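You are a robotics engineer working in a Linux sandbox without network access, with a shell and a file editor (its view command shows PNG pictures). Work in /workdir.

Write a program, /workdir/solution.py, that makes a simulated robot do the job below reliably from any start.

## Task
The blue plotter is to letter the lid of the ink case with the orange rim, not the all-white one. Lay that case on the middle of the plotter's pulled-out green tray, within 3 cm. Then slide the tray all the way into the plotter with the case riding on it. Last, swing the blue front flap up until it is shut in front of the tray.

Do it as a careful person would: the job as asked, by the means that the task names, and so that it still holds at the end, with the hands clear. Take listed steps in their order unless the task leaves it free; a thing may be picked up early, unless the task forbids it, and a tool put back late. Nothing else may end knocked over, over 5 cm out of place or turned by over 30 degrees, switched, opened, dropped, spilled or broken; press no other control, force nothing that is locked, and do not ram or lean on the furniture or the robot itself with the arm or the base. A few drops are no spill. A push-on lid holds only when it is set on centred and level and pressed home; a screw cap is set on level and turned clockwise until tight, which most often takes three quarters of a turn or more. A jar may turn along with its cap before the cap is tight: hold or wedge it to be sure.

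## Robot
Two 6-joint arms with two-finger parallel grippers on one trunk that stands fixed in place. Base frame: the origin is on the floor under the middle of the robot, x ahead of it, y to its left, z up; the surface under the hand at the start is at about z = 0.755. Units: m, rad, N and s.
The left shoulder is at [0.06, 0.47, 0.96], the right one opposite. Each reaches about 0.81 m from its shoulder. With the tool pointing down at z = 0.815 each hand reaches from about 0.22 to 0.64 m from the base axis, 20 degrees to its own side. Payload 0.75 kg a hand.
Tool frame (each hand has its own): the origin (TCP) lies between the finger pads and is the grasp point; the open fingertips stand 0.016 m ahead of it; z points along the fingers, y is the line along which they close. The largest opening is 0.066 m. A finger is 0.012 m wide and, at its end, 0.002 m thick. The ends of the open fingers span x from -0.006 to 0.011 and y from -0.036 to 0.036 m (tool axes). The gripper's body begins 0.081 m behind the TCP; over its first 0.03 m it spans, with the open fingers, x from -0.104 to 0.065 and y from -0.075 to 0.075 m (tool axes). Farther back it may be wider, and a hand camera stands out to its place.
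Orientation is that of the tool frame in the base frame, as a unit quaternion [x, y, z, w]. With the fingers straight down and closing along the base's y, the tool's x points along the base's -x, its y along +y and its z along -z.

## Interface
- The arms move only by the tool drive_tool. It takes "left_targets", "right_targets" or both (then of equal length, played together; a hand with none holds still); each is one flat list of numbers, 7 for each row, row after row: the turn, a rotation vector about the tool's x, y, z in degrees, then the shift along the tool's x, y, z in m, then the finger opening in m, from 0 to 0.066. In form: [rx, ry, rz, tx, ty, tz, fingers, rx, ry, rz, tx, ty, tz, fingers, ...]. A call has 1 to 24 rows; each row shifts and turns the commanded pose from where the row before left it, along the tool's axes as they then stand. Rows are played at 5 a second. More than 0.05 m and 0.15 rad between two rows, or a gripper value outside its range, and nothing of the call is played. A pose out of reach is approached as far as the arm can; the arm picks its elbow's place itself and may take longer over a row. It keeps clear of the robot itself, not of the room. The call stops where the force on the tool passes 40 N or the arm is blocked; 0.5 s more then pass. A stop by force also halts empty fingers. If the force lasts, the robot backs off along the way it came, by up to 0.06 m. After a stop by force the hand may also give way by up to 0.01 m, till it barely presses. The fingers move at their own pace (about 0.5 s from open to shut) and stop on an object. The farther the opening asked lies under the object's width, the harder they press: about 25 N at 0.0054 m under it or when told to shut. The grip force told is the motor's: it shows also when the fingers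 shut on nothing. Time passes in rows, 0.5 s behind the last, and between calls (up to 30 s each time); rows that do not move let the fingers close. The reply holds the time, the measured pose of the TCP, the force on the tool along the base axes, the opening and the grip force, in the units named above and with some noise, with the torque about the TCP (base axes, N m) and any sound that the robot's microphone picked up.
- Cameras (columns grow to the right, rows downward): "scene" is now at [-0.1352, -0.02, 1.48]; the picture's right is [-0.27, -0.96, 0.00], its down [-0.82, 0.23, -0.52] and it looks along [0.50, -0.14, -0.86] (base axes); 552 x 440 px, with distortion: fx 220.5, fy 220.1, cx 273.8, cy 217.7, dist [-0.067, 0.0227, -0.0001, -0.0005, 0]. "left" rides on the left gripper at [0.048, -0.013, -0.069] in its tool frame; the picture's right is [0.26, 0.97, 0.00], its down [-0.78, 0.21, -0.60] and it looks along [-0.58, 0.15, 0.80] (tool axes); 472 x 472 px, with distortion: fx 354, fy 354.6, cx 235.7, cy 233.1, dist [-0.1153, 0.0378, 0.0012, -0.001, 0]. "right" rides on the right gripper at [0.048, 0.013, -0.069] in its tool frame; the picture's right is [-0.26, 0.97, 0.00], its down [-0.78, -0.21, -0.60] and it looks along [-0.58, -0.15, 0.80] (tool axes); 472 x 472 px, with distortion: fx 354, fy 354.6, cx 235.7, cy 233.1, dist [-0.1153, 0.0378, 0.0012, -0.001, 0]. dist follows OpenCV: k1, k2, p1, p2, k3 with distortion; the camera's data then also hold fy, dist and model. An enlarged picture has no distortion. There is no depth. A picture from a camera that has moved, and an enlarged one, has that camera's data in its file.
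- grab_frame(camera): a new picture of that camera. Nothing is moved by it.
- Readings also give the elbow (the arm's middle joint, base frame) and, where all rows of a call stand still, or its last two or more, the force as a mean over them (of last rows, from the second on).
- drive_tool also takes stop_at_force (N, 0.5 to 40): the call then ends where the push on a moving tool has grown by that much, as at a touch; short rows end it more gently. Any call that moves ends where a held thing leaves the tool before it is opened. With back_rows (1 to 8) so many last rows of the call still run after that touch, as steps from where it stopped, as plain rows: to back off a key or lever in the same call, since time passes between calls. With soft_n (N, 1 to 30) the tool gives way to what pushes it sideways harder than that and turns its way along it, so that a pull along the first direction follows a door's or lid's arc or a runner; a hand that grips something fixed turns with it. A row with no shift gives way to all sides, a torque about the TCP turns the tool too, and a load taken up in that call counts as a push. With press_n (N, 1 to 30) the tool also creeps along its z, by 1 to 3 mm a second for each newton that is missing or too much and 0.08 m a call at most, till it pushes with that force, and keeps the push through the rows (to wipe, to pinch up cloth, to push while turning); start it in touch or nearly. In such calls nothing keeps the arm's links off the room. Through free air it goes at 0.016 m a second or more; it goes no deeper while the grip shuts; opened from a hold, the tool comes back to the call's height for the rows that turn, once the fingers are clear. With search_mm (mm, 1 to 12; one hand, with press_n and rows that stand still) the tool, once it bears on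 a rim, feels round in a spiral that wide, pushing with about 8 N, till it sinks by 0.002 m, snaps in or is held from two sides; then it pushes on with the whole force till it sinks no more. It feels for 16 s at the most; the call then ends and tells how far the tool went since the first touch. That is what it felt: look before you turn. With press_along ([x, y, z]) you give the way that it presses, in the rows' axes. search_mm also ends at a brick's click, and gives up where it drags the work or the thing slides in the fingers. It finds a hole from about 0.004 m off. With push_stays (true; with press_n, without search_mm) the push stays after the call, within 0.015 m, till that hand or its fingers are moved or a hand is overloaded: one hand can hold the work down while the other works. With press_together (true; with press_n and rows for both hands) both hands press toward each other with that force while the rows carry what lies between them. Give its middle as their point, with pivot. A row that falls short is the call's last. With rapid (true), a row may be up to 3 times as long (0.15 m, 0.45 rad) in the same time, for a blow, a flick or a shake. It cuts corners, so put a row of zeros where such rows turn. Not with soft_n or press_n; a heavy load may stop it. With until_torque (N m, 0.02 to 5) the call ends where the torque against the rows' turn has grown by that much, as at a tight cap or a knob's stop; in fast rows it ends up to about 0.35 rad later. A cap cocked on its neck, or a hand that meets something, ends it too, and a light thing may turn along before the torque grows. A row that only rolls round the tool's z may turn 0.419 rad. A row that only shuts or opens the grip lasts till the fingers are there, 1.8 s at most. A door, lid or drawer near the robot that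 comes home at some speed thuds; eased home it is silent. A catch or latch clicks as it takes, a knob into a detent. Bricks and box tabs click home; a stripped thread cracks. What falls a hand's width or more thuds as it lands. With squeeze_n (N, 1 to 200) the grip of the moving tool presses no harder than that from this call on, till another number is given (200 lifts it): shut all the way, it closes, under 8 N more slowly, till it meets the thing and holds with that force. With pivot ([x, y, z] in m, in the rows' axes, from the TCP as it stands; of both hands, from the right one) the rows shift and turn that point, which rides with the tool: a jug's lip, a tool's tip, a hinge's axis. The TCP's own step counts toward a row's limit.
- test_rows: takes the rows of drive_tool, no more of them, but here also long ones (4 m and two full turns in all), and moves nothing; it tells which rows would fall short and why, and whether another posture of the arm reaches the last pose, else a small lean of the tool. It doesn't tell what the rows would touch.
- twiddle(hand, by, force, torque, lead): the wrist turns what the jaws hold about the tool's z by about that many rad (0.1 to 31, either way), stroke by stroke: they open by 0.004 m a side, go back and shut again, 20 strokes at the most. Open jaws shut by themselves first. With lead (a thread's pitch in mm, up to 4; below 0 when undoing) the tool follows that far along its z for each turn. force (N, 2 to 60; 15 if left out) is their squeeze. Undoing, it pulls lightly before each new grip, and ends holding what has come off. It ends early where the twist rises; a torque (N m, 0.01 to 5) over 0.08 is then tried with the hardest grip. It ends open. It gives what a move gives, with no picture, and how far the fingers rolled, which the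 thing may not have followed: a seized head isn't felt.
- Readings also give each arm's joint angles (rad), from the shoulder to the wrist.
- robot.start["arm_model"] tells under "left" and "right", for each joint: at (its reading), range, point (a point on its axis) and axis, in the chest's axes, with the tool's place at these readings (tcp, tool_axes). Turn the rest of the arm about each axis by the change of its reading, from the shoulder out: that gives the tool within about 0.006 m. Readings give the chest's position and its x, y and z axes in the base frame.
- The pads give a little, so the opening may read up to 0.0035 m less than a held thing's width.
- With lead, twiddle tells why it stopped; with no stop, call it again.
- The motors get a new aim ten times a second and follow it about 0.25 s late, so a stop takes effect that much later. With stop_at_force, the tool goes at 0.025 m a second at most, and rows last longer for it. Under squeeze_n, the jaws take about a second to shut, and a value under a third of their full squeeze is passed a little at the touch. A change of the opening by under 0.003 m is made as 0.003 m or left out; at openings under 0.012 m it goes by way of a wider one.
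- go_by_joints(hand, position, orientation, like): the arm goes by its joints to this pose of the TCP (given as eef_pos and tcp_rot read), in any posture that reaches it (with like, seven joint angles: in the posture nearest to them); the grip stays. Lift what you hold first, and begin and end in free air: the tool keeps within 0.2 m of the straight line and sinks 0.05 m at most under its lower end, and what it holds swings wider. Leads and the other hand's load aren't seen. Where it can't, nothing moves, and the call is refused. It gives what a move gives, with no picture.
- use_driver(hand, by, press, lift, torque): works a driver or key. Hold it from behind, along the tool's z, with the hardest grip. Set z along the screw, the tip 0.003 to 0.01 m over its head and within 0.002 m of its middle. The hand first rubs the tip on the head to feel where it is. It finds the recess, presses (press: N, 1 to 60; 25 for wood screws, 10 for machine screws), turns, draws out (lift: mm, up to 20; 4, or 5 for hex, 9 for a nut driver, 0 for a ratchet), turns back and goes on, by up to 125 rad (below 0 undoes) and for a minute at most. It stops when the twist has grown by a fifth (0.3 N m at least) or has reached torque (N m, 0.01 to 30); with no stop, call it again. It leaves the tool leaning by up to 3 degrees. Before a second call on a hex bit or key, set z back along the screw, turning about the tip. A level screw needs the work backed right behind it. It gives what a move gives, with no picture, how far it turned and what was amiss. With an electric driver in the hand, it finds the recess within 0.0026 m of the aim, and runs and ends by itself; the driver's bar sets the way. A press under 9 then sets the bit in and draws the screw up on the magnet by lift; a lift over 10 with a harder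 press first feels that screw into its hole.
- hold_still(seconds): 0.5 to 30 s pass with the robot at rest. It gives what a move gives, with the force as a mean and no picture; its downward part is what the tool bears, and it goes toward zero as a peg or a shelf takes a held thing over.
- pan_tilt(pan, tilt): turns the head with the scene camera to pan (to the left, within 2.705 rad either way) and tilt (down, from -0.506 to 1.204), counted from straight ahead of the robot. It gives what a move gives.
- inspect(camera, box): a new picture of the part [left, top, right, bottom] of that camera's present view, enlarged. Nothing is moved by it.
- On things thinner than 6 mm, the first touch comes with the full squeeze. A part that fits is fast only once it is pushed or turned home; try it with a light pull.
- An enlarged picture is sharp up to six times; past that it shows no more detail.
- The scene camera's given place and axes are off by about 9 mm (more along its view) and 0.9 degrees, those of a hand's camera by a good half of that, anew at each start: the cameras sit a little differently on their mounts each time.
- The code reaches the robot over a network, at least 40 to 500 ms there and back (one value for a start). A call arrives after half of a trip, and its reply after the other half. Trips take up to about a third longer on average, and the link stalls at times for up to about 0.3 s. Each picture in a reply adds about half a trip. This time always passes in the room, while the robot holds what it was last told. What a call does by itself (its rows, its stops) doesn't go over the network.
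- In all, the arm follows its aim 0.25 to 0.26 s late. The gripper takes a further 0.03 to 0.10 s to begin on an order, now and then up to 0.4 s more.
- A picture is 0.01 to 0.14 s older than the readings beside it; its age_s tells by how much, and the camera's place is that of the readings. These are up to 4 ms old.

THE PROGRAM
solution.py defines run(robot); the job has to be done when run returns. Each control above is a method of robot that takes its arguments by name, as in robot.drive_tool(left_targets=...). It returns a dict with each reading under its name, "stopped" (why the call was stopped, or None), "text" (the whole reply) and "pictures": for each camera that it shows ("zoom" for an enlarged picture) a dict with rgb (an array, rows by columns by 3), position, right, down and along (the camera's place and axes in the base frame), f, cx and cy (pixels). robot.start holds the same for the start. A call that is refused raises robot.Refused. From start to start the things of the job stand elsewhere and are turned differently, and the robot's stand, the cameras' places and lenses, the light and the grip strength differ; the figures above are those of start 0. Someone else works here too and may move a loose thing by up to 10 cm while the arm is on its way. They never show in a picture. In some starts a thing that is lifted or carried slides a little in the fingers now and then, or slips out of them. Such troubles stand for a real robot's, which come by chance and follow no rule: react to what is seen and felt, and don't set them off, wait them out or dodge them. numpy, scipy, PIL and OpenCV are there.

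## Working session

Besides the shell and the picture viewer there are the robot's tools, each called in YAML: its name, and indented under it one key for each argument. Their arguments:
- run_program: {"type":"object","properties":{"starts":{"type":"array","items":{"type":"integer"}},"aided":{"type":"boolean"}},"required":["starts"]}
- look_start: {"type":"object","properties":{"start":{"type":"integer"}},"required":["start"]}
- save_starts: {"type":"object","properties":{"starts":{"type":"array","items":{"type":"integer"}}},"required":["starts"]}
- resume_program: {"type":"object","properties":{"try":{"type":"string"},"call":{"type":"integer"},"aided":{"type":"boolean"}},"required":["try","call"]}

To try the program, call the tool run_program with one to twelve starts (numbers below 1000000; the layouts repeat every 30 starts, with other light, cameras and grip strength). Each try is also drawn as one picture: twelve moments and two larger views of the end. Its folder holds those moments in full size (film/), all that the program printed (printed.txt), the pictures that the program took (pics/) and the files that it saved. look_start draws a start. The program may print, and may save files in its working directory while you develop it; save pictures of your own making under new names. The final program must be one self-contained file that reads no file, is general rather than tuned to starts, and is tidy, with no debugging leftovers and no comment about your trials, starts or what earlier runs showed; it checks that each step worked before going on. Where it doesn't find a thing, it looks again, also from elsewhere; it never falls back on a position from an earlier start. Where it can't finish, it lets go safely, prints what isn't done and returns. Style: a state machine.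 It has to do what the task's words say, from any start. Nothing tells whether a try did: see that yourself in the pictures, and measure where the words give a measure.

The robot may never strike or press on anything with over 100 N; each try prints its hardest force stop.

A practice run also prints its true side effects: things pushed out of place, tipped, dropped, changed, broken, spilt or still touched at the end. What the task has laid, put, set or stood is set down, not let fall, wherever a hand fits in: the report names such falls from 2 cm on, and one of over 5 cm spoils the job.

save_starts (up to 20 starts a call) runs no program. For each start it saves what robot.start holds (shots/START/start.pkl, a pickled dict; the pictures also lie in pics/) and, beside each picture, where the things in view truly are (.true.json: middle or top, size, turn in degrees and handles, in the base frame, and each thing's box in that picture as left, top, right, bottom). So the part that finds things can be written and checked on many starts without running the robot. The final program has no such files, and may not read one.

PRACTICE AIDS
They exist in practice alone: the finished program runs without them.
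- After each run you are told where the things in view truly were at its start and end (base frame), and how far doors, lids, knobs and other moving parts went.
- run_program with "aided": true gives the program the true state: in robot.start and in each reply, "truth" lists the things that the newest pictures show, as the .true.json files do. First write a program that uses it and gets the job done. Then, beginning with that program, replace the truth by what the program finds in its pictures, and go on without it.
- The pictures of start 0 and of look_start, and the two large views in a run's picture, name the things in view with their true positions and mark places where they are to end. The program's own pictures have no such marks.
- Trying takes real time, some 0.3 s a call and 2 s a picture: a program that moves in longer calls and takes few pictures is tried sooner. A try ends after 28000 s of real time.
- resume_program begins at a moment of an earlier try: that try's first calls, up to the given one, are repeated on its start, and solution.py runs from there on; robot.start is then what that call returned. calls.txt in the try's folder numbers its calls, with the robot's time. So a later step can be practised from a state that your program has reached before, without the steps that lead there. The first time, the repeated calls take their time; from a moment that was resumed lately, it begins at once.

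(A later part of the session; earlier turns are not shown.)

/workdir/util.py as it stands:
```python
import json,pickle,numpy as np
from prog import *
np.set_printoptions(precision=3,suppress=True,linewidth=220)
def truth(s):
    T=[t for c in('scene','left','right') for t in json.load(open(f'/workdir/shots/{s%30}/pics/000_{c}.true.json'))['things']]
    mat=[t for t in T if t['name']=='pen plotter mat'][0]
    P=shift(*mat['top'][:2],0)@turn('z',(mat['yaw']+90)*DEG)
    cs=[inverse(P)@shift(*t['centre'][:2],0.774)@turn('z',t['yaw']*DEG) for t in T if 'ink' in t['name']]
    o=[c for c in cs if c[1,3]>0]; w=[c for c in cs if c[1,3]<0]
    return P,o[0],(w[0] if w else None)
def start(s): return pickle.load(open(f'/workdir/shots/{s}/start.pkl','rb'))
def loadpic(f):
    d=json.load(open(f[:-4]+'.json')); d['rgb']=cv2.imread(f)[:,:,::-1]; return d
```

```bash
cd /workdir && cat src/e_job.py
```

```text
# ---------------------------------------------------------------- the job

class State(enum.Enum):
    FIND_PLOTTER = enum.auto()
    FIND_CASE = enum.auto()
    APPROACH = enum.auto()
    DRAG = enum.auto()
    GRASP = enum.auto()
    CARRY = enum.auto()
    SET_DOWN = enum.auto()
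    CHECK_CASE = enum.auto()
    PUSH_TRAY = enum.auto()
    LIFT_FLAP = enum.auto()
    LATCH_FLAP = enum.auto()
    DONE = enum.auto()


class Job:
    """The state machine. A state's method gives the next state, or raises a Setback."""

    STEPS = ("the case is not on the tray", "the tray is not in the plotter", "the flap is not shut")
    MOST_VISITS = 20
    MOST_SETBACKS = 6

    def __init__(self, robot):
        self.robot = robot
        self.room = Room(np.eye(4))
        left, right = Arm(robot, "left", self.room), Arm(robot, "right", self.room)
        left.other, right.other = right, left
        self.arm = right
        self.rest = {}
        self.scene_frame = np.eye(4)
        self.case = self.plan = self.in_hand = self.stance = None
        self.steps_done = 0

    def run(self):
        # For each state: its method, and the state that follows a setback in it.
        machine = {State.FIND_PLOTTER: (self.find_plotter, State.FIND_PLOTTER),
                   State.FIND_CASE: (self.find_case, State.FIND_CASE),
                   State.APPROACH: (self.approach, State.FIND_CASE),
                   State.DRAG: (self.drag, State.FIND_CASE),
                   State.GRASP: (self.grasp, State.FIND_CASE),
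                   State.CARRY: (self.carry, State.FIND_CASE),
                   State.SET_DOWN: (self.set_down, State.FIND_CASE),
                   State.CHECK_CASE: (self.check_case, State.FIND_CASE),
                   State.PUSH_TRAY: (self.push_tray, State.PUSH_TRAY),
                   State.LIFT_FLAP: (self.lift_flap, State.LIFT_FLAP),
                   State.LATCH_FLAP: (self.latch_flap, State.LIFT_FLAP)}
        state, visits, setbacks = State.FIND_PLOTTER, Counter(), Counter()
        while state is not State.DONE:
            method, fallback = machine[state]
            visits[state] += 1
            if visits[state] > self.MOST_VISITS or setbacks[state] >= self.MOST_SETBACKS:
                break
            try:
                state = method()
            except (Setback, self.robot.Refused) as setback:
                print("%s: %s" % (state.name, setback))
                setbacks[state] += 1
                self.safely(self.back_off)
                state = fallback
        if self.rest:
            self.safely(self.park)
        print("Not done: %s." % "; ".join(self.STEPS[self.steps_done:])
              if self.steps_done < len(self.STEPS) else "Done.")

    def safely(self, action):
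        try:
            action()
        except (Setback, self.robot.Refused) as setback:
            print("While getting clear: %s" % setback)

    # Shared moves and looks.

    @property
    def arms(self):
        return [self.arm, self.arm.other]

    def park(self, *arms):
        for arm in arms or self.arms:
            if np.abs(arm.joints - self.rest[arm.hand]).max() > 0.15:
                arm.go(arm.route(self.rest[arm.hand]))

    def call_up(self, arm):
        """Makes this arm the working one, with the other out of its way."""
        self.park(arm.other)
        self.arm = arm

    def back_off(self):
        """Sets down what the working hand holds, and draws the hand away from the work."""
        arm = self.arm
        if self.in_hand is not None:
            if self.holds_case():
                self.lower_case(arm.tool)
            self.case, self.in_hand = arm.tool @ self.in_hand, None
            arm.set_grip(OPEN)
        if self.rest and arm.tool[2, 3] < 0.87:
            ways = np.array([arm.tool @ shift(0, 0, -back) for back in (0.07, 0.04)]
                            + [shift(-0.03, 0, 0.05) @ arm.tool])
            arm.follow(arm.line_to(ways[np.isfinite(arm.strain(ways, arm.grip)).argmax()]), free=False)

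    def lid_height(self, case):
        """How high the lid of a case lies that rests at this place."""
        x, y, _ = np.abs(place(case))
        if x < TRAY_HALF[0] and y < TRAY_HALF[1]:
            return TRAY_Z + CASE_SIZE[2]
        on_flap = x < FLAP_LENGTH - HINGE_X and y < FLAP_HALF_WIDTH
        return (FLAP_Z if on_flap else TABLE_Z) + CASE_SIZE[2]

    def zoom(self, points):
        """An enlarged scene picture that holds the points; None if they are out of its view."""
        pixels = self.scene.project(points)
        low, high = np.maximum(pixels.min(0), 0), np.minimum(pixels.max(0), self.scene.size - 1)
        if (high - low).min() < 20:
            return None
        half = np.minimum(max((high - low).max(), 80), self.scene.size - 2) / 2
        middle = np.clip((low + high) / 2, half, self.scene.size - 1 - half)
        box = [int(value) for value in (*(middle - half), *(middle + half))]
        return View(self.robot.inspect(camera="scene", box=box)["pictures"]["zoom"], self.scene_frame)

    def look_from(self, arm, tool):
        self.call_up(arm)
        if len(arm.finger_views) < 2:
            arm.look()
        arm.grip = OPEN
        arm.travel(tool)
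        return arm.look()

    def sight_tray(self, view):
        """Corrects the working arm's pose, and the view's, by the tray's outline in the view."""
        arm = self.arm
        spread = np.array([0.008, 0.008, 0.006] if arm.surveyed else [0.025, 0.025, 0.008])
        correction = fit_tray(view, place(arm.tool), np.r_[spread, [4 * DEG] * 3],
                              finger_mask(view, arm.camera, arm.opening))
        if correction is not None:
            arm.correct(correction @ arm.tool)
            view.pose = correction @ view.pose
        return correction is not None

    def survey(self, arms):
        """Looks at the whole tray with one of the arms, and gives that view."""
        for arm, tool in viewpoints(arms, (0, 0, TRAY_Z), 3):
            view = self.look_from(arm, tool)
            if self.sight_tray(view):
                arm.surveyed = True
                return view
        raise Setback("no hand camera makes out the tray")

    def sight_case(self, view):
        """Finds the resting case in a hand's view. Lying flat, it tells the hand's lean and height."""
        case = find_orange_case(view, self.lid_height, (0.012, 0.12))
        if case is None:
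            return False
        flat = levelled(case, self.lid_height(case))
        if slope(case) < 11 * DEG and abs(case[2, 3] - flat[2, 3]) < 0.02:
            tool = flat @ inverse(case) @ self.arm.tool
            unmoved = shift(*place(self.arm.tool - tool)[:2], 0)
            self.arm.correct(unmoved @ tool)
            case = unmoved @ flat
        if self.case is not None and np.cos(heading(case) - heading(self.case)) < 0:
            case = case @ turn("z", np.pi)
        self.case = case
        return True

    def sight_white_case(self):
        """Looks over the front of the credenza for the white case, so as to keep off it."""
        known = [] if self.room.white_case is None else [place(self.room.white_case)]
        for spot in known + [(-0.15, y, TABLE_Z) for y in (-0.19, 0.0, 0.19)]:
            for arm, tool in viewpoints([self.arm], spot, 1):
                case = find_white_case(self.look_from(arm, tool))
                if case is not None:
                    self.room.white_case = case
                    return

    def close_in(self, hover):
        """Brings the open hand to hover, a pose in the case's frame, by looking and trimming."""
        for _ in range(3):
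            self.arm.settle(self.case @ hover, 0.003)
            expected = self.case
            if not self.sight_case(self.arm.look()) or np.linalg.norm(place(self.case - expected)) > 0.02:
                raise Setback("the case is not where it was")
            miss = step_between(self.case @ hover, self.arm.tool)
            if abs(miss[1]) < 0.003 and np.linalg.norm(miss[:3]) < 0.008:
                return

    def holds_case(self):
        return abs(self.arm.opening - CASE_SIZE[1]) < 0.007

    def check_hold(self):
        """Makes sure that the case is still in the fingers, and sees how it sits there."""
        arm = self.arm
        if not self.holds_case():
            raise Setback("the case is out of the fingers")
        expected = arm.tool @ self.in_hand
        seen = find_orange_case(arm.look(), lambda case: expected[2, 3], (0.01, 0.3))
        if seen is not None and np.linalg.norm(place(seen - expected)) < 0.045:
            if np.cos(heading(seen) - heading(expected)) < 0:
                seen = seen @ turn("z", np.pi)
            self.in_hand = inverse(arm.tool) @ seen

    def depth_of_load(self, tool):
        """How far the held case and the fingertips reach down from the tool's origin."""
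        points = np.vstack([transform(self.in_hand, box_corners(*CASE_SIZE[:2] / 2, [-CASE_SIZE[2]])),
                            fingertips(CASE_SIZE[1])])
        return tool[2, 3] - transform(tool, points)[:, 2].min()

    def lower_case(self, tool):
        """Sinks through the tool's pose until the held case rests on what is under it."""
        arm = self.arm
        height = self.lid_height(tool @ self.in_hand) - CASE_SIZE[2] + self.depth_of_load(tool)
        arm.press(shift(0, 0, height + 0.004 - tool[2, 3]) @ tool, DOWN, firmness=2, reach=0.035)

    def feel_table(self, lean, x, y):
        """Touches the table with the shut fingertips to learn their true height."""
        arm = self.arm
        touch = shift(x, y, TABLE_Z) @ lean @ shift(*-LOWER_TIP)
        arm.move(shift(0, 0, 0.024) @ touch)
        if arm.press(shift(0, 0, 0.009) @ touch, DOWN, firmness=2, reach=0.03) is None:
            raise Setback("the table is not where it should be")
        arm.correct(shift(0, 0, TABLE_Z - transform(arm.tool, [LOWER_TIP])[0, 2]) @ arm.tool)

    # The states.

    def find_plotter(self):
        self.scene_frame = np.eye(4)
        plotter = spot_plotter(View(self.robot.start["pictures"]["scene"]))
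        for pan in (0.0, 0.8, -0.8, 1.6, -1.6):
            if plotter is None:
                self.robot.pan_tilt(pan=pan, tilt=0.85)
                plotter = spot_plotter(View(self.robot.grab_frame(camera="scene")["pictures"]["scene"]))
        if plotter is None:
            for arm in self.arms:
                arm.fold()
            raise Setback("the plotter is not in sight")
        self.room.plotter = plotter

        eye = place(View(self.robot.start["pictures"]["scene"]).pose)
        sight = transform(plotter, [[-0.08, 0.05, TABLE_Z]])[0] - eye
        self.robot.pan_tilt(pan=float(np.arctan2(sight[1], sight[0])),
                            tilt=float(np.arctan2(-sight[2], np.hypot(*sight[:2]))))
        self.rest = {arm.hand: resting_joints(arm, eye) for arm in self.arms}
        self.park(*sorted(self.arms, key=lambda arm: np.abs(arm.joints - self.rest[arm.hand])[0]))

        picture = self.robot.grab_frame(camera="scene")["pictures"]["scene"]
        clearer = spot_plotter(View(picture))
        self.scene_frame = inverse(plotter if clearer is None else clearer)
        self.scene = View(picture, self.scene_frame)
        view = self.zoom(box_corners(0.12, 0.17, [TRAY_Z]))
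        correction = view and fit_tray(view, (0, 0, TRAY_Z),
                                       np.array([0.03, 0.03, 0.006, DEG, DEG, 5 * DEG]))
        if correction is not None:
            self.scene_frame = correction @ self.scene_frame
            self.scene = View(picture, self.scene_frame)
        self.room.plotter = levelled(inverse(self.scene_frame) @ shift(0, 0, TRAY_Z), 0)
        return State.FIND_CASE

    def find_case(self):
        if self.case is not None and self.seek_by_hand(place(self.case)):
            return State.APPROACH
        self.park()
        found = None
        for y in (0.22, -0.2, 0.0, 0.42):
            view = self.zoom(box_corners(0.17, 0.15, [TABLE_Z]) + (-0.1, y, 0.02))
            if view is not None:
                found = find_orange_case(view, self.lid_height, (0.004, 0.05)) if found is None else found
                if self.room.white_case is None:
                    self.room.white_case = find_white_case(view)
            if found is not None and (y < 0 or self.room.white_case is not None):
                break
        if found is not None:
            self.case = levelled(found, self.lid_height(found))
            return State.APPROACH
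        for x, y in ((-0.14, 0.22), (-0.1, 0.05), (-0.12, 0.38), (-0.14, -0.16), (0.0, 0.1)):
            if self.seek_by_hand((x, y, TABLE_Z)):
                return State.APPROACH
        raise Setback("the case with the orange rim is not in sight")

    def seek_by_hand(self, spot):
        for arm, tool in viewpoints(self.arms, spot, 2):
            if self.sight_case(self.look_from(arm, tool)):
                return True
        return False

    def approach(self):
        self.plan = plan = plan_next_move(self.arms, self.case)
        if plan is None:
            raise Setback("no hand reaches the case")
        arm = plan.arm
        self.call_up(arm)
        if not arm.surveyed and viewpoints([arm], (0, 0, TRAY_Z), 1):
            self.survey([arm])
        expected = self.case
        if not self.sight_case(self.look_from(arm, expected @ plan.lookout)):
            raise Setback("the case is not where it was")
        change = step_between(expected, self.case)
        if np.linalg.norm(change[:3]) > 0.025 or np.linalg.norm(change[3:]) > 12 * DEG:
            return State.APPROACH
        return State.DRAG if isinstance(plan, Drag) else State.GRASP

    def drag(self):
        arm = self.arm
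        self.close_in(self.plan.stroke[0])
        _, first, last, away = self.case @ self.plan.stroke
        arm.set_grip(DRAG_OPENING)
        if arm.press(shift(0, 0, 0.003) @ first, DOWN, firmness=2, reach=0.01) is None:
            raise Setback("the fingertips missed the lid")
        pressed = shift(0, 0, arm.tool[2, 3] - first[2, 3] - 0.005)
        stopped = arm.follow(arm.checked(pressed @ straight_line(first, last, 15)), free=False)
        if stopped:
            raise Setback("the arm was stopped: %s" % stopped)
        arm.follow(arm.line_to(away), free=False)
        self.case = last @ inverse(first) @ self.case
        arm.grip = OPEN
        arm.move(self.case @ self.plan.lookout)
        return State.APPROACH if self.sight_case(arm.look()) else State.FIND_CASE

    def grasp(self):
        arm, plan = self.arm, self.plan
        self.close_in(plan.grasp @ APPROACH[1])
        arm.follow(arm.line_to(self.case @ plan.grasp, 0.008), free=False)
        self.sight_case(arm.look())
        miss = step_between(self.case @ plan.grasp, arm.tool)
        if abs(miss[1]) > 0.012 or abs(miss[0]) > 0.018 or miss[2] < -0.009:
            raise Setback("the fingers did not get round the case")
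        self.in_hand = inverse(plan.hold)
        arm.set_grip(0.0)
        if not self.holds_case():
            raise Setback("the fingers missed the case")
        return State.CARRY

    def carry(self):
        arm = self.arm
        start = drawn_in(arm, arm.tool @ self.in_hand) if slope(self.case) < DEG else self.case
        lifted = levelled(start, start[2, 3] + 0.018)
        arm.settle(lifted @ inverse(self.in_hand), 0.006)
        self.check_hold()
        cost, path = best_carry(arm, lifted, self.plan.goal, self.in_hand)
        if not np.isfinite(cost):
            cost, path = best_carry(arm, lifted, self.plan.goal, inverse(self.plan.hold))
        arm.move(path[0])
        arm.go(arm.checked(path))
        self.check_hold()
        return State.SET_DOWN

    def set_down(self):
        arm, goal = self.arm, self.plan.goal
        level = goal @ inverse(self.in_hand)
        for share in (1, 0.5, 0):
            tool = arm.tool @ twist(np.r_[0, 0, 0, share * step_between(arm.tool, level)[3:]])
            x, y, _ = place(goal - tool @ self.in_hand)
            tool = shift(x, y, goal[2, 3] - CASE_SIZE[2] + self.depth_of_load(tool) - tool[2, 3]) @ tool
            if np.isfinite(arm.strain(tool[None], CASE_SIZE[1])[0]):
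                break
        arm.settle(shift(0, 0, 0.014) @ tool, 0.004)
        self.lower_case(tool)
        if not self.holds_case():
            raise Setback("the case is out of the fingers")
        self.case, self.in_hand = arm.tool @ self.in_hand, None
        arm.set_grip(OPEN)
        released = arm.tool
        arm.follow(arm.checked(np.concatenate([straight_line(released, released @ APPROACH[1], 4),
                                               straight_line(*released @ APPROACH[1::-1], 3)])), free=False)
        if goal[2, 3] > TRAY_Z:
            return State.CHECK_CASE
        return State.APPROACH if self.sight_case(arm.look()) else State.FIND_CASE

    def check_case(self):
        view = self.survey(self.arms)
        case = find_orange_case(view, self.lid_height, (0.005, 0.1))
        if case is None:
            raise Setback("the case is not to be seen on the tray")
        if np.hypot(*place(case)[:2]) > 0.02 or slope(case) > 12 * DEG:
            self.sight_case(view)
            return State.APPROACH
        self.steps_done = 1
        return State.PUSH_TRAY

    def push_tray(self):
        if self.stance is None:
            self.sight_white_case()
            self.stance = plan_stance(self.arms)
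        if self.stance is None:
            raise Setback("no hand reaches the tray's handle")
        arm, (first, last) = self.stance[:2]
        self.call_up(arm)
        if not arm.surveyed:
            self.survey([arm])
        arm.grip = 0.0
        arm.travel(tip_at(first, HANDLE_X - 0.045, 0, 0.83))
        self.feel_table(leaning(np.arctan2(first[1, 2], first[0, 2]), 42 * DEG), HANDLE_X - 0.035, 0)
        arm.move(tip_at(first, HANDLE_X - 0.035, 0, HANDLE_Z))
        arm.settle(tip_at(first, HANDLE_X - 0.02, 0, HANDLE_Z))
        end = HANDLE_X + TRAY_TRAVEL
        lead = arm.press(tip_at(last, end - 0.012, 0, HANDLE_Z), INWARD, firmness=3, reach=0.034)
        short = end - arm.tip[0]
        arm.follow(arm.line_to(tip_at(last, -0.07, 0, 0.83)), free=False)
        if lead is None or abs(short) > 0.022:
            raise Setback("the tray did not come to its end stop")
        arm.correct(shift(short, 0, 0) @ arm.tool)
        self.room.tray_out = False
        self.steps_done = 2
        return State.LIFT_FLAP

    def lift_flap(self):
        arm, _, lean, y = self.stance
        edge = HINGE_X - FLAP_LENGTH
        arm.grip, arm.clicked = 0.0, False
        arm.travel(tip_at(lean, edge - 0.04, y, 0.81))
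        self.feel_table(lean, edge - 0.03, y)
        arm.settle(tip_at(lean, edge - 0.018, y, UNDER_FLAP_Z), 0.0015)
        if arm.press(tip_at(lean, edge - 0.003, y, UNDER_FLAP_Z), INWARD, firmness=2, reach=0.02) is not None:
            arm.correct(shift(edge + 0.004 - arm.tip[0], 0, 0) @ arm.tool)
        arm.follow(arm.checked(on_flap(lean, y, 0.077, np.linspace(0, 55, 14) * DEG)), free=False)
        arm.follow(arm.line_to(on_flap(lean, y, 0.08, 42 * DEG), 0.008), free=False)
        arm.settle(on_flap(lean, y, 0.075, 45 * DEG), 0.003)
        if shows_tray(arm.look()):
            raise Setback("the flap did not come up")
        return State.LATCH_FLAP

    def latch_flap(self):
        arm, _, lean, y = self.stance
        arc = on_flap(lean, y, 0.075, np.linspace(48, 88, 12) * DEG)
        lead = None
        if not arm.follow(arm.checked(arc[:-1]), free=False):
            lead = arm.press(arc[-1], INWARD, firmness=16, reach=0.012)
        # The joints' friction counts toward the force stop, so a stiff catch needs a brisker push.
        for extra in (0.006, 0.012):
            if lead is not None and not arm.clicked:
                arm.press(arc[-1], INWARD, firmness=1, reach=0.012)
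                arm.follow(arm.joints_for(shift(lead + extra, 0, 0) @ arm.tool[None]), free=False)
        arm.follow(arm.line_to(tip_at(lean, -0.06, y, 0.85)), free=False)
        if not arm.clicked:
            raise Setback("the flap did not click shut")
        self.steps_done = 3
        return State.DONE


def run(robot):
    Job(robot).run()
```

```bash
cd /workdir && cat src/c_vision.py src/dev.py lg.sh
```

```text
# ---------------------------------------------------------------- pictures

class View:
    """A picture with its camera's lens and pose."""

    def __init__(self, picture, frame=np.eye(4)):
        self.rgb = np.asarray(picture["rgb"], np.float32)
        self.size = np.array(self.rgb.shape[1::-1])
        self.focal = np.array([picture["f"], picture.get("fy", picture["f"])], float)
        self.centre = np.array([picture["cx"], picture["cy"]], float)
        self.dist = np.array(picture.get("dist", np.zeros(5)), float)
        axes = np.array([picture["right"], picture["down"], picture["along"]], float).T
        self.pose = frame @ make_pose(picture["position"], Rotation.from_matrix(axes).as_matrix())

    def pixels(self, local):
        """The pixels of points given in the camera's own frame."""
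        depth = np.maximum(local[..., 2], 1e-3)
        x, y = np.clip(local[..., 0] / depth, -3, 3), np.clip(local[..., 1] / depth, -3, 3)
        k1, k2, p1, p2, k3 = self.dist
        r2 = x * x + y * y
        scale = 1 + r2 * (k1 + r2 * (k2 + r2 * k3))
        bent = np.stack([x * scale + 2 * p1 * x * y + p2 * (r2 + 2 * x * x),
                         y * scale + 2 * p2 * x * y + p1 * (r2 + 2 * y * y)], -1)
        return bent * self.focal + self.centre

    def project(self, points):
        return self.pixels(transform(inverse(self.pose), points))

    def rays(self, pixels):
        """Undistorted image coordinates (x / z, y / z) of pixels."""
        flat = ((np.asarray(pixels, float) - self.centre) / self.focal).reshape(-1, 1, 2)
        return cv2.undistortPoints(flat, np.eye(3), self.dist)[:, 0]

    def on_plane(self, pixels, height):
        rays = self.rays(pixels)
        ways = np.c_[rays, np.ones(len(rays))] @ self.pose[:3, :3].T
        return place(self.pose) + ways * ((height - self.pose[2, 3]) / np.minimum(ways[:, 2:], -1e-3))

    def shows(self, pixels, border=0):
        return ((pixels >= border) & (pixels <= self.size - 1 - border)).all(-1)


def sample(image, pixels):
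    if image.ndim == 3:
        return np.stack([sample(image[..., k], pixels) for k in range(3)], -1)
    return map_coordinates(image, [pixels[..., 1], pixels[..., 0]], order=1, mode="nearest")


def blur(image, sigma):
    return cv2.GaussianBlur(image, (0, 0), sigma)


def colour_masks(view):
    """Which pixels have the tray's green, the plotter's blue and the colour of wood."""
    red, green, blue = np.moveaxis(blur(view.rgb, 0.8), -1, 0)
    greenness = (green - np.maximum(red, blue)) / (green + 20)
    clear = (greenness > 0.06) & (green > 60)
    level = max(0.5 * np.percentile(greenness[clear], 70), 0.04) if clear.any() else 1
    return ((greenness > level) & (green > 45),
            (blue > 1.25 * red + 8) & (blue > 1.1 * green + 5),
            (red > 1.12 * green) & (green > 1.2 * blue) & (red > 60))


def outlines(mask, least_area):
    found = cv2.findContours(mask.astype(np.uint8), cv2.RETR_CCOMP, cv2.CHAIN_APPROX_NONE)
    if not found[0]:
        return []
    return [outline[:, 0] for outline, links in zip(found[0], found[1][0])
            if links[3] < 0 and cv2.contourArea(outline) >= least_area]


def box_corners(half_x, half_y, heights):
    return np.array([[x * half_x, y * half_y, z] for z in heights
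                     for x, y in ((-1, -1), (1, -1), (1, 1), (-1, 1))])


# ---------------------------------------------------------------- seeing the fingers

def finger_outline(side, opening):
    """The edge of a finger as its camera sees it: along one flank, round the tip and back."""
    points = np.array([LOWER_TIP + [0.0054, 0.0143, -0.03], LOWER_TIP, UPPER_TIP,
                       UPPER_TIP + [-0.0123, 0.003, -0.04]])
    points[:, 1] = side * (points[:, 1] + opening / 2)
    return points


def locate_camera(views, mount):
    """How far a hand's camera sits from its stated place, by the open fingers' dark outline."""
    view = views[0]
    points, normals = [], []
    for side in (-1, 1):
        edge = finger_outline(side, OPEN)
        seen = view.pixels(transform(inverse(mount), edge))
        for k, shares in enumerate((np.linspace(0.45, 0.97, 10), np.linspace(0.1, 0.9, 6),
                                    np.linspace(0.03, 0.7, 10))):
            way = (seen[k + 1] - seen[k]) / np.linalg.norm(seen[k + 1] - seen[k])
            points += [edge[k] + share * (edge[k + 1] - edge[k]) for share in shares]
            normals += [side * np.array([-way[1], way[0]])] * len(shares)
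    points, normals = np.array(points), np.array(normals)
    light = np.mean([np.clip(each.rgb.max(-1), 30, 140) for each in views], 0) / 110

    def contrast(error, image, width):
        seen = view.pixels(transform(inverse(mount), points - error[..., None, :]))
        return sample(image, seen + width * normals) - sample(image, seen - width * normals)

    grid = combinations(*[np.arange(-0.016, 0.0161, 0.002)] * 3).T
    error = grid[contrast(grid, blur(light, 4), 6).mean(-1).argmax()]
    for sigma in (3, 1.2):
        image = blur(light, sigma)
        simplex = error + np.vstack([np.zeros(3), 0.001 * np.eye(3)])
        error = minimize(lambda trial: -contrast(trial, image, 1.5 * sigma).mean(), error,
                         method="Nelder-Mead",
                         options={"initial_simplex": simplex, "xatol": 5e-5, "fatol": 1e-4}).x
    return error


def finger_mask(view, camera, opening):
    mask = np.zeros(view.rgb.shape[:2], np.uint8)
    for side in (-1, 1):
        edge = finger_outline(side, opening)
        seen = view.pixels(transform(inverse(camera), [edge[1] + 0.4 * (edge[0] - edge[1]), edge[1],
                                                       edge[2], edge[2] + 0.4 * (edge[3] - edge[2])]))
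        seen[0] += 12 * (seen[0] - seen[1])
        seen[3] += 12 * (seen[3] - seen[2])
        cv2.fillConvexPoly(mask, cv2.convexHull(seen.astype(np.int32)), 1)
    return cv2.dilate(mask, np.ones((15, 15), np.uint8)) > 0


# ---------------------------------------------------------------- seeing the plotter

def spot_plotter(view):
    """The plotter's rough pose in the base frame, by its pattern of colours; None if not seen."""
    masks = colour_masks(view)
    colours = np.select(masks, [1, 2, 3], 0)
    parts = ((1, 2.0, np.linspace(-0.06, 0.06, 5), np.linspace(-0.108, 0.108, 8), [TRAY_Z]),
             (2, 1.0, (-0.025, 0.0, 0.025), (-0.18, -0.145, 0.145, 0.18), [0.777]),
             (2, 1.0, [0.065], np.linspace(-0.23, 0.23, 12), [0.882]),
             (2, 1.0, [0.13], np.linspace(-0.23, 0.23, 12), [0.923]),
             (3, 1.0, (-0.12, -0.19), np.linspace(-0.23, 0.23, 8), [TABLE_Z]))
    model = np.vstack([combinations(xs, ys, zs, [colour], [weight]).T
                       for colour, weight, xs, ys, zs in parts])

    def best_near(centre, reach, spin, steps):
        x, y, yaw = combinations(*[c + np.linspace(-r, r, n) for c, r, n
                                   in zip(centre, (reach, reach, spin), steps)])
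        pixels = view.project(transform(shift(x, y, 0) @ turn("z", yaw), model[:, :3]))
        index = np.clip(np.round(pixels).astype(int), 0, view.size - 1)
        seen = np.where(view.shows(pixels), colours[index[..., 1], index[..., 0]], 0)
        match = seen == model[:, 3]
        score = np.where(match, 1, np.where(seen == 0, -0.1, -1)) @ model[:, 4] / model[:, 4].sum()
        enough = [match[:, model[:, 3] == colour].mean(1) > 0.12 for colour in (1, 2)]
        score = np.where(enough[0] & enough[1], score, -1)
        k = score.argmax()
        return score[k], (x[k], y[k], yaw[k])

    found = []
    for outline in sorted(outlines(masks[0], 25), key=len)[-10:]:
        middle = view.on_plane(outline.mean(0), TRAY_Z)[0]
        if np.hypot(*middle[:2]) < 1.4:
            _, rough = best_near((*middle[:2], 0), 0.1, np.pi, (9, 9, 49))
            found.append(best_near(rough, 0.025, 10 * DEG, (9, 9, 11)))
    if not found or max(found)[0] < 0.22:
        return None
    x, y, yaw = max(found)[1]
    return shift(x, y, 0) @ turn("z", yaw)


def fit_tray(view, pivot, spread, hidden=None):
    """The move of the camera about pivot that lays the pulled-out tray on its green patch.

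    spread is the likely size of the three shifts and the three turns. Gives None if the patch
    does not have the tray's outline.
    """
    corners = box_corners(*TRAY_HALF, (TRAY_Z, TRAY_Z - TRAY_THICK))
    tray_area = cv2.contourArea(cv2.convexHull(view.project(corners).astype(np.float32)))
    patches = [outline for outline in outlines(colour_masks(view)[0], max(0.02 * tray_area, 30))
               if np.abs(view.on_plane(outline.mean(0), TRAY_Z)[0, :2]).max() < 0.25]
    if not patches:
        return None
    pixels = np.vstack(patches)
    pixels = pixels[view.shows(pixels, 3)]
    if hidden is not None:
        pixels = pixels[~hidden[pixels[:, 1], pixels[:, 0]]]
    if len(pixels) < 80:
        return None
    rays = view.rays(pixels[::max(len(pixels) // 300, 1)])

    def correction(x):
        return shift(*pivot) @ twist(x * spread) @ inverse(shift(*pivot))

    def misses(x):
        local = transform(inverse(correction(x) @ view.pose), corners)
        flat = local[:, :2] / np.maximum(local[:, 2:], 0.01)
        hull = flat[cv2.convexHull(flat.astype(np.float32), returnPoints=False)[:, 0]]
        edges = np.roll(hull, -1, 0) - hull
        normals = edges[:, ::-1] * (1, -1) / np.linalg.norm(edges, axis=1)[:, None]
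        return ((rays[:, None] - hull) * normals).sum(-1).max(1) * view.focal[0] + 0.8

    def residuals(x, width):
        miss = misses(x) / width
        return np.r_[np.sign(miss) * np.sqrt(np.log1p(miss ** 2)) * 0.5, x]

    x = np.zeros(6)
    for width in (25, 8, 3, 1):
        x = least_squares(residuals, x, args=(width,), max_nfev=30).x
    miss = misses(x)
    on_edge = rays[np.abs(miss) < 2.5] * view.focal[0]
    if len(on_edge) < 0.5 * len(rays) or (miss > 5).mean() > 0.1 or np.abs(x).max() > 4:
        return None
    if cv2.contourArea(cv2.convexHull(on_edge.astype(np.float32))) < 0.4 * tray_area:
        return None
    return correction(x)


def shows_tray(view):
    """Whether a hand's picture from close by holds a large patch of the tray's green."""
    return bool(outlines(colour_masks(view)[0], 1200))


# ---------------------------------------------------------------- seeing the cases

def sharpen_quad(view, quad):
    """The corners of a pale patch, from straight lines fitted to its sides."""
    lines = []
    for start, end in zip(quad, np.roll(quad, -1, 0)):
        length = np.linalg.norm(end - start)
        normal = (end - start)[::-1] * (1, -1) / length
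        normal *= np.sign(normal @ (start - quad.mean(0)))
        depths = np.linspace(-1, 1, 25) * np.clip(0.1 * normal @ (start - quad.mean(0)), 2.5, 5)
        points = start + np.linspace(0.12, 0.88, 20)[:, None] * (end - start)
        profile = sample(view.rgb[..., 2], points[:, None] + depths[:, None] * normal)
        middle = (profile.max(1) + profile.min(1))[:, None] / 2
        inside = np.clip(0.5 + (profile - middle) / (0.3 * np.ptp(profile, axis=1)[:, None] + 1), 0, 1)
        edge = points + (depths[0] + (inside.sum(1) - 0.5) * (depths[1] - depths[0]))[:, None] * normal
        rays = view.rays(edge) * view.focal[0]
        dx, dy, x, y = cv2.fitLine(rays.astype(np.float32), cv2.DIST_L1, 0, 0.001, 0.001).ravel()
        lines.append([dy, -dx, (dx * y - dy * x) / view.focal[0]])
    corners = np.cross(np.roll(lines, 1, 0), lines)
    if np.abs(corners[:, 2]).min() < 0.1:
        return None
    return view.pixels(corners / corners[:, 2:])


def pale_quads(view):
    """The corners of all pale four-sided patches that lie in the picture, or all but a corner's tip."""
    blue = blur(view.rgb[..., 2], 0.7)
    for level in range(60, 250, 18):
        for outline in outlines(blue > level, 120):
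            hull = cv2.convexHull(outline)
            cut_off = 1 - view.shows(outline, 1).mean()
            if cut_off > 0.04 or cv2.contourArea(outline) < 0.75 * cv2.contourArea(hull):
                continue
            for share in (0.015, 0.03, 0.05):
                quad = cv2.approxPolyDP(hull, share * cv2.arcLength(hull, True), True)
                if len(quad) == 4 and cv2.contourArea(quad) > 0.8 * cv2.contourArea(hull):
                    quad = sharpen_quad(view, quad[:, 0].astype(float))
                    if quad is not None:
                        yield quad
                    break


def fit_rectangle(view, quad, size, height, spread):
    """How badly a nearly level rectangle fits these corners, and its pose."""
    rays = view.rays(quad)
    if cv2.contourArea(rays.astype(np.float32), oriented=True) > 0:
        rays = rays[::-1]
    corners = box_corners(*size / 2, [0.0])
    fits = []
    for first in (0, 1):
        seen = np.roll(rays, first, 0)
        _, turns, shifts, _ = cv2.solvePnPGeneric(corners, seen, np.eye(3), None, flags=cv2.SOLVEPNP_IPPE)
        for rotation, position in zip(turns, shifts):
            start = view.pose @ twist(np.r_[position.ravel(), rotation.ravel()])
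            if not np.isfinite(start).all() or slope(start) > 70 * DEG:
                continue
            level = height(start)

            def residuals(x):
                pose = start @ twist(x)
                local = transform(inverse(view.pose) @ pose, corners)
                miss = (local[:, :2] / local[:, 2:] - seen).ravel() * view.focal[0]
                return np.r_[miss / 0.7, (pose[2, 3] - level) / spread[0], pose[2, :2] / spread[1]]

            fit = least_squares(residuals, np.zeros(6), x_scale=[0.003] * 3 + [0.05] * 3, max_nfev=20)
            fits.append((np.linalg.norm(fit.fun), start @ twist(fit.x)))
    return min(fits, key=lambda fit: fit[0]) if fits else (np.inf, None)


def rim_colour(view, case):
    """The colour round a label as shares of the label's own white; black if it is not white."""
    def ring(half_x, half_y):
        corners = box_corners(half_x, half_y, [0.0])
        points = np.linspace(corners, np.roll(corners, -1, 0), 12)[2:-2].reshape(-1, 3)
        return sample(view.rgb, view.project(transform(case, points)))

    white = np.percentile(ring(*LABEL_SIZE / 2 - 0.004), 70, axis=0)
    if white.min() <= 0.65 * white.max():
        return np.zeros(3)
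    return np.median(ring(*(LABEL_SIZE + CASE_SIZE[:2]) / 4), axis=0) / white


def find_orange_case(view, lid_height, spread):
    """The pose of the case whose pale label has an orange rim; None if it is not seen.

    lid_height(pose) tells how high a lid is likely to lie at that place, and spread how far
    its height and its slope may depart from that.
    """
    found = []
    for quad in pale_quads(view):
        miss, case = fit_rectangle(view, quad, LABEL_SIZE, lid_height, spread)
        if miss < 5:
            red, green, blue = rim_colour(view, case)
            if red > 0.55 and red - green > 0.23 and red - blue > 0.4:
                found.append((miss, case))
    return min(found, key=lambda fit: fit[0])[1] if found else None


def find_white_case(view):
    """The pose of an all-white lid on the credenza; None if it is not seen."""
    found = []
    for quad in pale_quads(view):
        miss, case = fit_rectangle(view, quad, CASE_SIZE[:2], lambda pose: TABLE_Z + CASE_SIZE[2],
                                   (0.01, 0.05))
        if miss < 10 and slope(case) < 10 * DEG and box_distance(
                place(case), (TABLE_FRONT, TABLE_RIGHT, TABLE_Z), (0, TABLE_LEFT, TRAY_Z)) < 0.015:
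            red, _, blue = rim_colour(view, case)
            if blue > 0.7 * red > 0.45:
                found.append((miss, case))
    return min(found, key=lambda fit: fit[0])[1] if found else None


# ======== development hooks
import time as _time, builtins as _b
_logf = open('log.txt', 'w')
def print(*a):
    _b.print(*a, file=_logf, flush=True)
    if not str(a[0]).startswith((' ', '=')): _b.print(str(a[0])[:110])
np.set_printoptions(precision=4, suppress=True, linewidth=220)
def _p(T): return "(%.4f %.4f %.4f)" % tuple(place(T))
def _c(T): return "None" if T is None else "%s h%.1f s%.1f" % (_p(T), np.degrees(heading(T)), np.degrees(slope(T)))
class _Spy:
    def __init__(s, robot): s._r = robot; s.start = robot.start; s.Refused = robot.Refused; s.n = 0; s.clock = 0; s.truth = None
    def __getattr__(s, name):
        f = getattr(s._r, name)
        def g(**kw):
            r = f(**kw); s.n += 1; s.clock = r.get("clock", s.clock)
            for line in r.get("text", "").split("\n"):
                if "sound" in line or "heard" in line or "click" in line or "thud" in line: print("   SOUND", line[:200])
            if r.get("stopped"): print("   STOP", r["stopped"][:260])
            if r.get("truth") and name in ("grab_frame", "inspect"):
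                print("   truth", [(t["name"][-8:], t.get("now", t.get("centre")), t.get("yaw"), t.get("tilt")) for t in r["truth"] if any(k in t["name"] for k in ("ink", "flap", "bed"))])
            return r
        return g
_follow = Arm.follow
def _f(self, path, free=True, **o):
    st = _follow(self, path, free, **o)
    print("  #%d t%.1f %s follow n%d %s tool %s err %s F %s open %.4f q %s" % (self.robot.n, self.robot.clock, self.hand[0], len(path), "free" if free else "cont", _p(self.tool), np.round(place(self.tool - self.tool_at(path[-1])) * 1000, 1), self.force, self.opening, np.round(self.joints, 2)))
    return st
Arm.follow = _f
_press = Arm.press
def _pr(self, *a, **k):
    r = _press(self, *a, **k); print("  pressed", r, "tip", self.tip, "F", self.force, "clicked", self.clicked); return r
Arm.press = _pr
_correct = Arm.correct
def _co(self, tool):
    old = self.tool; _correct(self, tool)
    print("  #%d correct by %s mm %s deg -> place_err %s turn_err %s mount %s n%d" % (self.robot.n, np.round(place(tool - old) * 1000, 1), np.round(np.degrees(step_between(old, tool)[3:]), 1), np.round(self.place_error * 1000, 1), np.round(np.degrees(step_between(np.eye(4), self.turn_error)[3:]), 1), np.round(self.mount_error * 1000, 1), len(self.finger_views)))
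Arm.correct = _co
def _log(name, show):
    f = globals()[name]
    def g(*a, **k):
        t = _time.process_time(); r = f(*a, **k); print("  %s -> %s [%.1fs]" % (name, show(r), _time.process_time() - t)); return r
    globals()[name] = g
_log("find_orange_case", _c); _log("find_white_case", _c); _log("spot_plotter", _c)
_log("shows_tray", str)
_log("fit_tray", lambda r: None if r is None else "ok")
_log("plan_next_move", lambda p: p and "%s %s cost %.2f %s" % (type(p).__name__, p.arm.hand, p.cost, "tilt %.0f roll %.0f goal %s" % (np.degrees(np.arcsin(-p.hold[2, 0])), np.degrees(np.arcsin(p.grasp[2, 1])), _c(p.goal)) if isinstance(p, Transfer) else place(p.stroke[2] - p.stroke[1])))
def _state(name):
    f = getattr(Job, name)
    def g(self, *a):
        print("== %s  (call %d, t %.1f)" % (name, self.robot.n, self.robot.clock)); r = f(self, *a)
        if name == "find_plotter": print("  plotter", _c(self.room.plotter))
        if name == "check_hold": print("  in hand vs plan", step_between(inverse(self.plan.hold), self.in_hand) * [1000, 1000, 1000, 57.3, 57.3, 57.3])
        if name == "press_home": print("  reached", r)
        return r
    setattr(Job, name, g)
for _n in "find_plotter find_case approach drag grasp carry set_down check_case push_tray lift_flap latch_flap back_off check_hold feel_table survey sight_white_case".split(): _state(_n)
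def run(robot):
    Job(_Spy(robot)).run()
#!/bin/bash
# lg.sh run [pattern]: compact log
grep -v "^   truth" runs/$1/log.txt | sed 's/ q \[.*//; s/ open 0.0659//' | grep -E "${2:-.}" | cut -c1-${3:-170}
```

```bash
cd /workdir && cat an5.py an6.py t4.py t8.py; ls
```

```text
from util import *
import glob,re
M=[];E=[]
for d in sorted(glob.glob('runs/01[1-9]_*')):
    if d.endswith('014_start66'): continue
    seen=set()
    for l in open(d+'/log.txt'):
        m=re.search(r'place_err \[(.*?)\] turn_err \[(.*?)\] mount \[(.*?)\]',l)
        if m:
            p,t,mo=[np.array(x.split(),float) for x in m.groups()]
            E.append(np.r_[p,t]); M.append(mo)
M=np.array(M);E=np.array(E)
print('mount min',M.min(0),'max',M.max(0),'sd',M.std(0)); print('err min',E.min(0),'max',E.max(0),'sd',E.std(0))
print('z pct',np.percentile(E[:,2],[0.5,2,50,98,99.5]), 'turn norm',np.percentile(np.linalg.norm(E[:,3:],axis=1),[50,90,99,100]))
# margin of the label in the picture
st=start(0)
for h in HANDS:
    R=make_pose(st[h+'_eef_pos'],Rotation.from_quat(st[h+'_tcp_rot']).as_matrix()); v=View(st['pictures'][h]); mount=inverse(R)@v.pose
    for off in (0,0.005,0.01,0.014):
        out=[]
        for t in TILTS:
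            row=[]
            for back in (0,0.03):
                mm=[]
                for me in M[::9]/1000:
                    v.pose=shift(-off,0,0)@holding(0,t)@shift(0,0,-back)@shift(*me)@mount
                    px=v.project(box_corners(*LABEL_SIZE/2,[0.0])); mm.append(px[:,1].min())
                row.append('%4.0f'%np.percentile(mm,1))
            out.append('/'.join(row))
        print(h,off,*out)
from util import *
st=start(0)
rng=np.random.default_rng(0)
M=np.clip(rng.normal(size=(60,3))*[5,3.5,5.5],[-10,-8,-13],[11,8,9])/1000
def clear(v,mount,tool,me,op):
    cam=shift(*me)@mount; v.pose=tool@cam
    c=box_corners(*LABEL_SIZE/2,[0.0]); px=v.project(np.linspace(c,np.roll(c,-1,0),6).reshape(-1,3))
    if not v.shows(px,3).all(): return 1
    m=finger_mask(v,cam,op); px=px.astype(int)
    return 2 if m[px[:,1],px[:,0]].any() else 0
h='right'
R=make_pose(st[h+'_eef_pos'],Rotation.from_quat(st[h+'_tcp_rot']).as_matrix()); v=View(st['pictures'][h]); mount=inverse(R)@v.pose
for name,f in (('now',lambda T:shift(0,0,0.02)@T),('x5 z-25',lambda T:T@shift(0.005,0,-0.025)),('x10 z-30',lambda T:T@shift(0.01,0,-0.03)),('x10 z-40',lambda T:T@shift(0.01,0,-0.04))):
    print(name)
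    for b in (0,45,90,135):
        print('  b',b,[tuple(np.bincount([clear(v,mount,f(turn('z',b*DEG)@shift(-0.01,0,0)@leaning(0,t*DEG)@shift(*-LOWER_TIP)),me,OPEN) for me in M],minlength=3)[1:].tolist()) for t in (4,20,36,52)])
from util import *
import time,sys
class Fake:
    def __init__(s,st): s.start=st
def setup(s):
    P,o,w=truth(s); st=start(s); room=Room(P); room.white_case=w
    arms=[Arm(Fake(st),h,room) for h in HANDS]; arms[0].other,arms[1].other=arms[1],arms[0]
    return P,o,w,st,room,arms
if __name__=='__main__':
  for s in (map(int,sys.argv[1:]) if len(sys.argv)>1 else range(30)):
    P,o,w,st,room,arms=setup(s)
    t=time.time(); pl=plan_next_move(arms,o); t=time.time()-t
    def d(pl):
        if pl is None: return 'NONE'
        if isinstance(pl,Drag): return '%s DRAG c%.2f tilt%.0f len %.3f'%(pl.arm.hand,pl.cost,180-np.degrees(slope(pl.stroke[1])),np.linalg.norm(place(pl.stroke[2]-pl.stroke[1])))
        g=pl.grasp; z=g[:3,2]
        return '%s c%.2f tilt%.0f roll%.0f goal(%.3f %.3f %.0f)'%(pl.arm.hand,pl.cost,np.degrees(np.arcsin(-pl.hold[2,0])),np.degrees(np.arcsin(g[2,1])),*pl.goal[:2,3],np.degrees(heading(pl.goal@pl.hold@turn('y',np.pi))))
    out=d(pl)
    for k in range(3):
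        if pl is None: break
        if isinstance(pl,Drag):
            dv=place(pl.stroke[2]-pl.stroke[1]); o=o@shift(*dv)
        elif pl.goal[2,3]<0.79: o=pl.goal
        else: break
        pl=plan_next_move(arms,o); out+=' -> '+d(pl)
    pass
    sn=plan_stance([pl.arm,pl.arm.other] if pl else arms); room.tray_out=True
    ds='NONE' if sn is None else '%s push b%.0f t%.0f flap b%.0f t%.0f y%.2f'%(sn.arm.hand,np.degrees(np.arctan2(sn.push_leans[0,1,2],sn.push_leans[0,0,2])),180-np.degrees(slope(sn.push_leans[0])),np.degrees(np.arctan2(sn.flap_lean[1,2],sn.flap_lean[0,2])),180-np.degrees(slope(sn.flap_lean)),sn.flap_y)
    eye=np.array(st['pictures']['scene']['position'])
    rj=[place(link_poses(a.hand,resting_joints(a,eye))[2]) for a in arms]
    print(s,'%.1fs'%t,out,'|',ds)
from t4 import *
rng=np.random.default_rng(int(sys.argv[1]))
def valid(room,o):
    c=transform(o,box_corners(*CASE_SIZE[:2]/2,[0.0]))
    pts=np.linspace(c,np.roll(c,-1,0),5).reshape(-1,3)
    if o[0,3]<-0.22 or pts[:,0].max()>0.04: return False
    return (room.top_under(pts,0.002)==TABLE_Z).all()
def chain(arms,o):
    out=[]
    for k in range(5):
        pl=plan_next_move(arms,o)
        if pl is None: return out+['NONE'],False
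        if isinstance(pl,Drag):
            out.append('%s-drag%.1f'%(pl.arm.hand[0],pl.cost)); o=o@shift(*place(pl.stroke[2]-pl.stroke[1]))
        else:
            out.append('%s%.1f'%(pl.arm.hand[0],pl.cost))
            if pl.goal[2,3]>0.79: return out,True
            o=pl.goal
        arms=[pl.arm,pl.arm.other]
    return out+['LOOP'],False
if __name__=='__main__':
  bad=tot=0
  for s in (map(int,sys.argv[3:]) if len(sys.argv)>3 else range(30)):
    P,o,w,st,room,arms=setup(s); n=0; res=[]
    while n<int(sys.argv[2]):
        a=rng.uniform(0,2*np.pi); r=rng.uniform(0.05,0.1)
        m=shift(r*np.cos(a),r*np.sin(a),0)@o
        if not valid(room,m): continue
        n+=1; tot+=1
        out,ok=chain(arms,m)
        if not ok: bad+=1; res.append('(%.3f %.3f %.0f r%.3f) %s'%(m[0,3],m[1,3],np.degrees(heading(m)),min(np.linalg.norm((place(P@m)-shoulder(h))[:2]) for h in HANDS),out))
    print(s,'orig (%.3f %.3f %.0f)'%(o[0,3],o[1,3],np.degrees(heading(o))),'bad',len(res),*res[:4],flush=True)
  print(bad,tot)
__pycache__
an1.py
an2.py
an3.py
an4.py
an5.py
an6.py
build.sh
devlib.py
e1.py
e2.py
fcal.py
fing.py
kin.py
lg.sh
matfit.py
mont.py
mount.pkl
pics
prog.py
rims.pkl
runs
shots
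solution.py
src
src_v13
start0
summ.py
summ.txt
summ2.py
t1.py
t10.py
t11.py
t12.py
t2.py
t3.py
t4.py
t5.py
t6.py
t7.py
t8.py
t9.py
util.py
v
```

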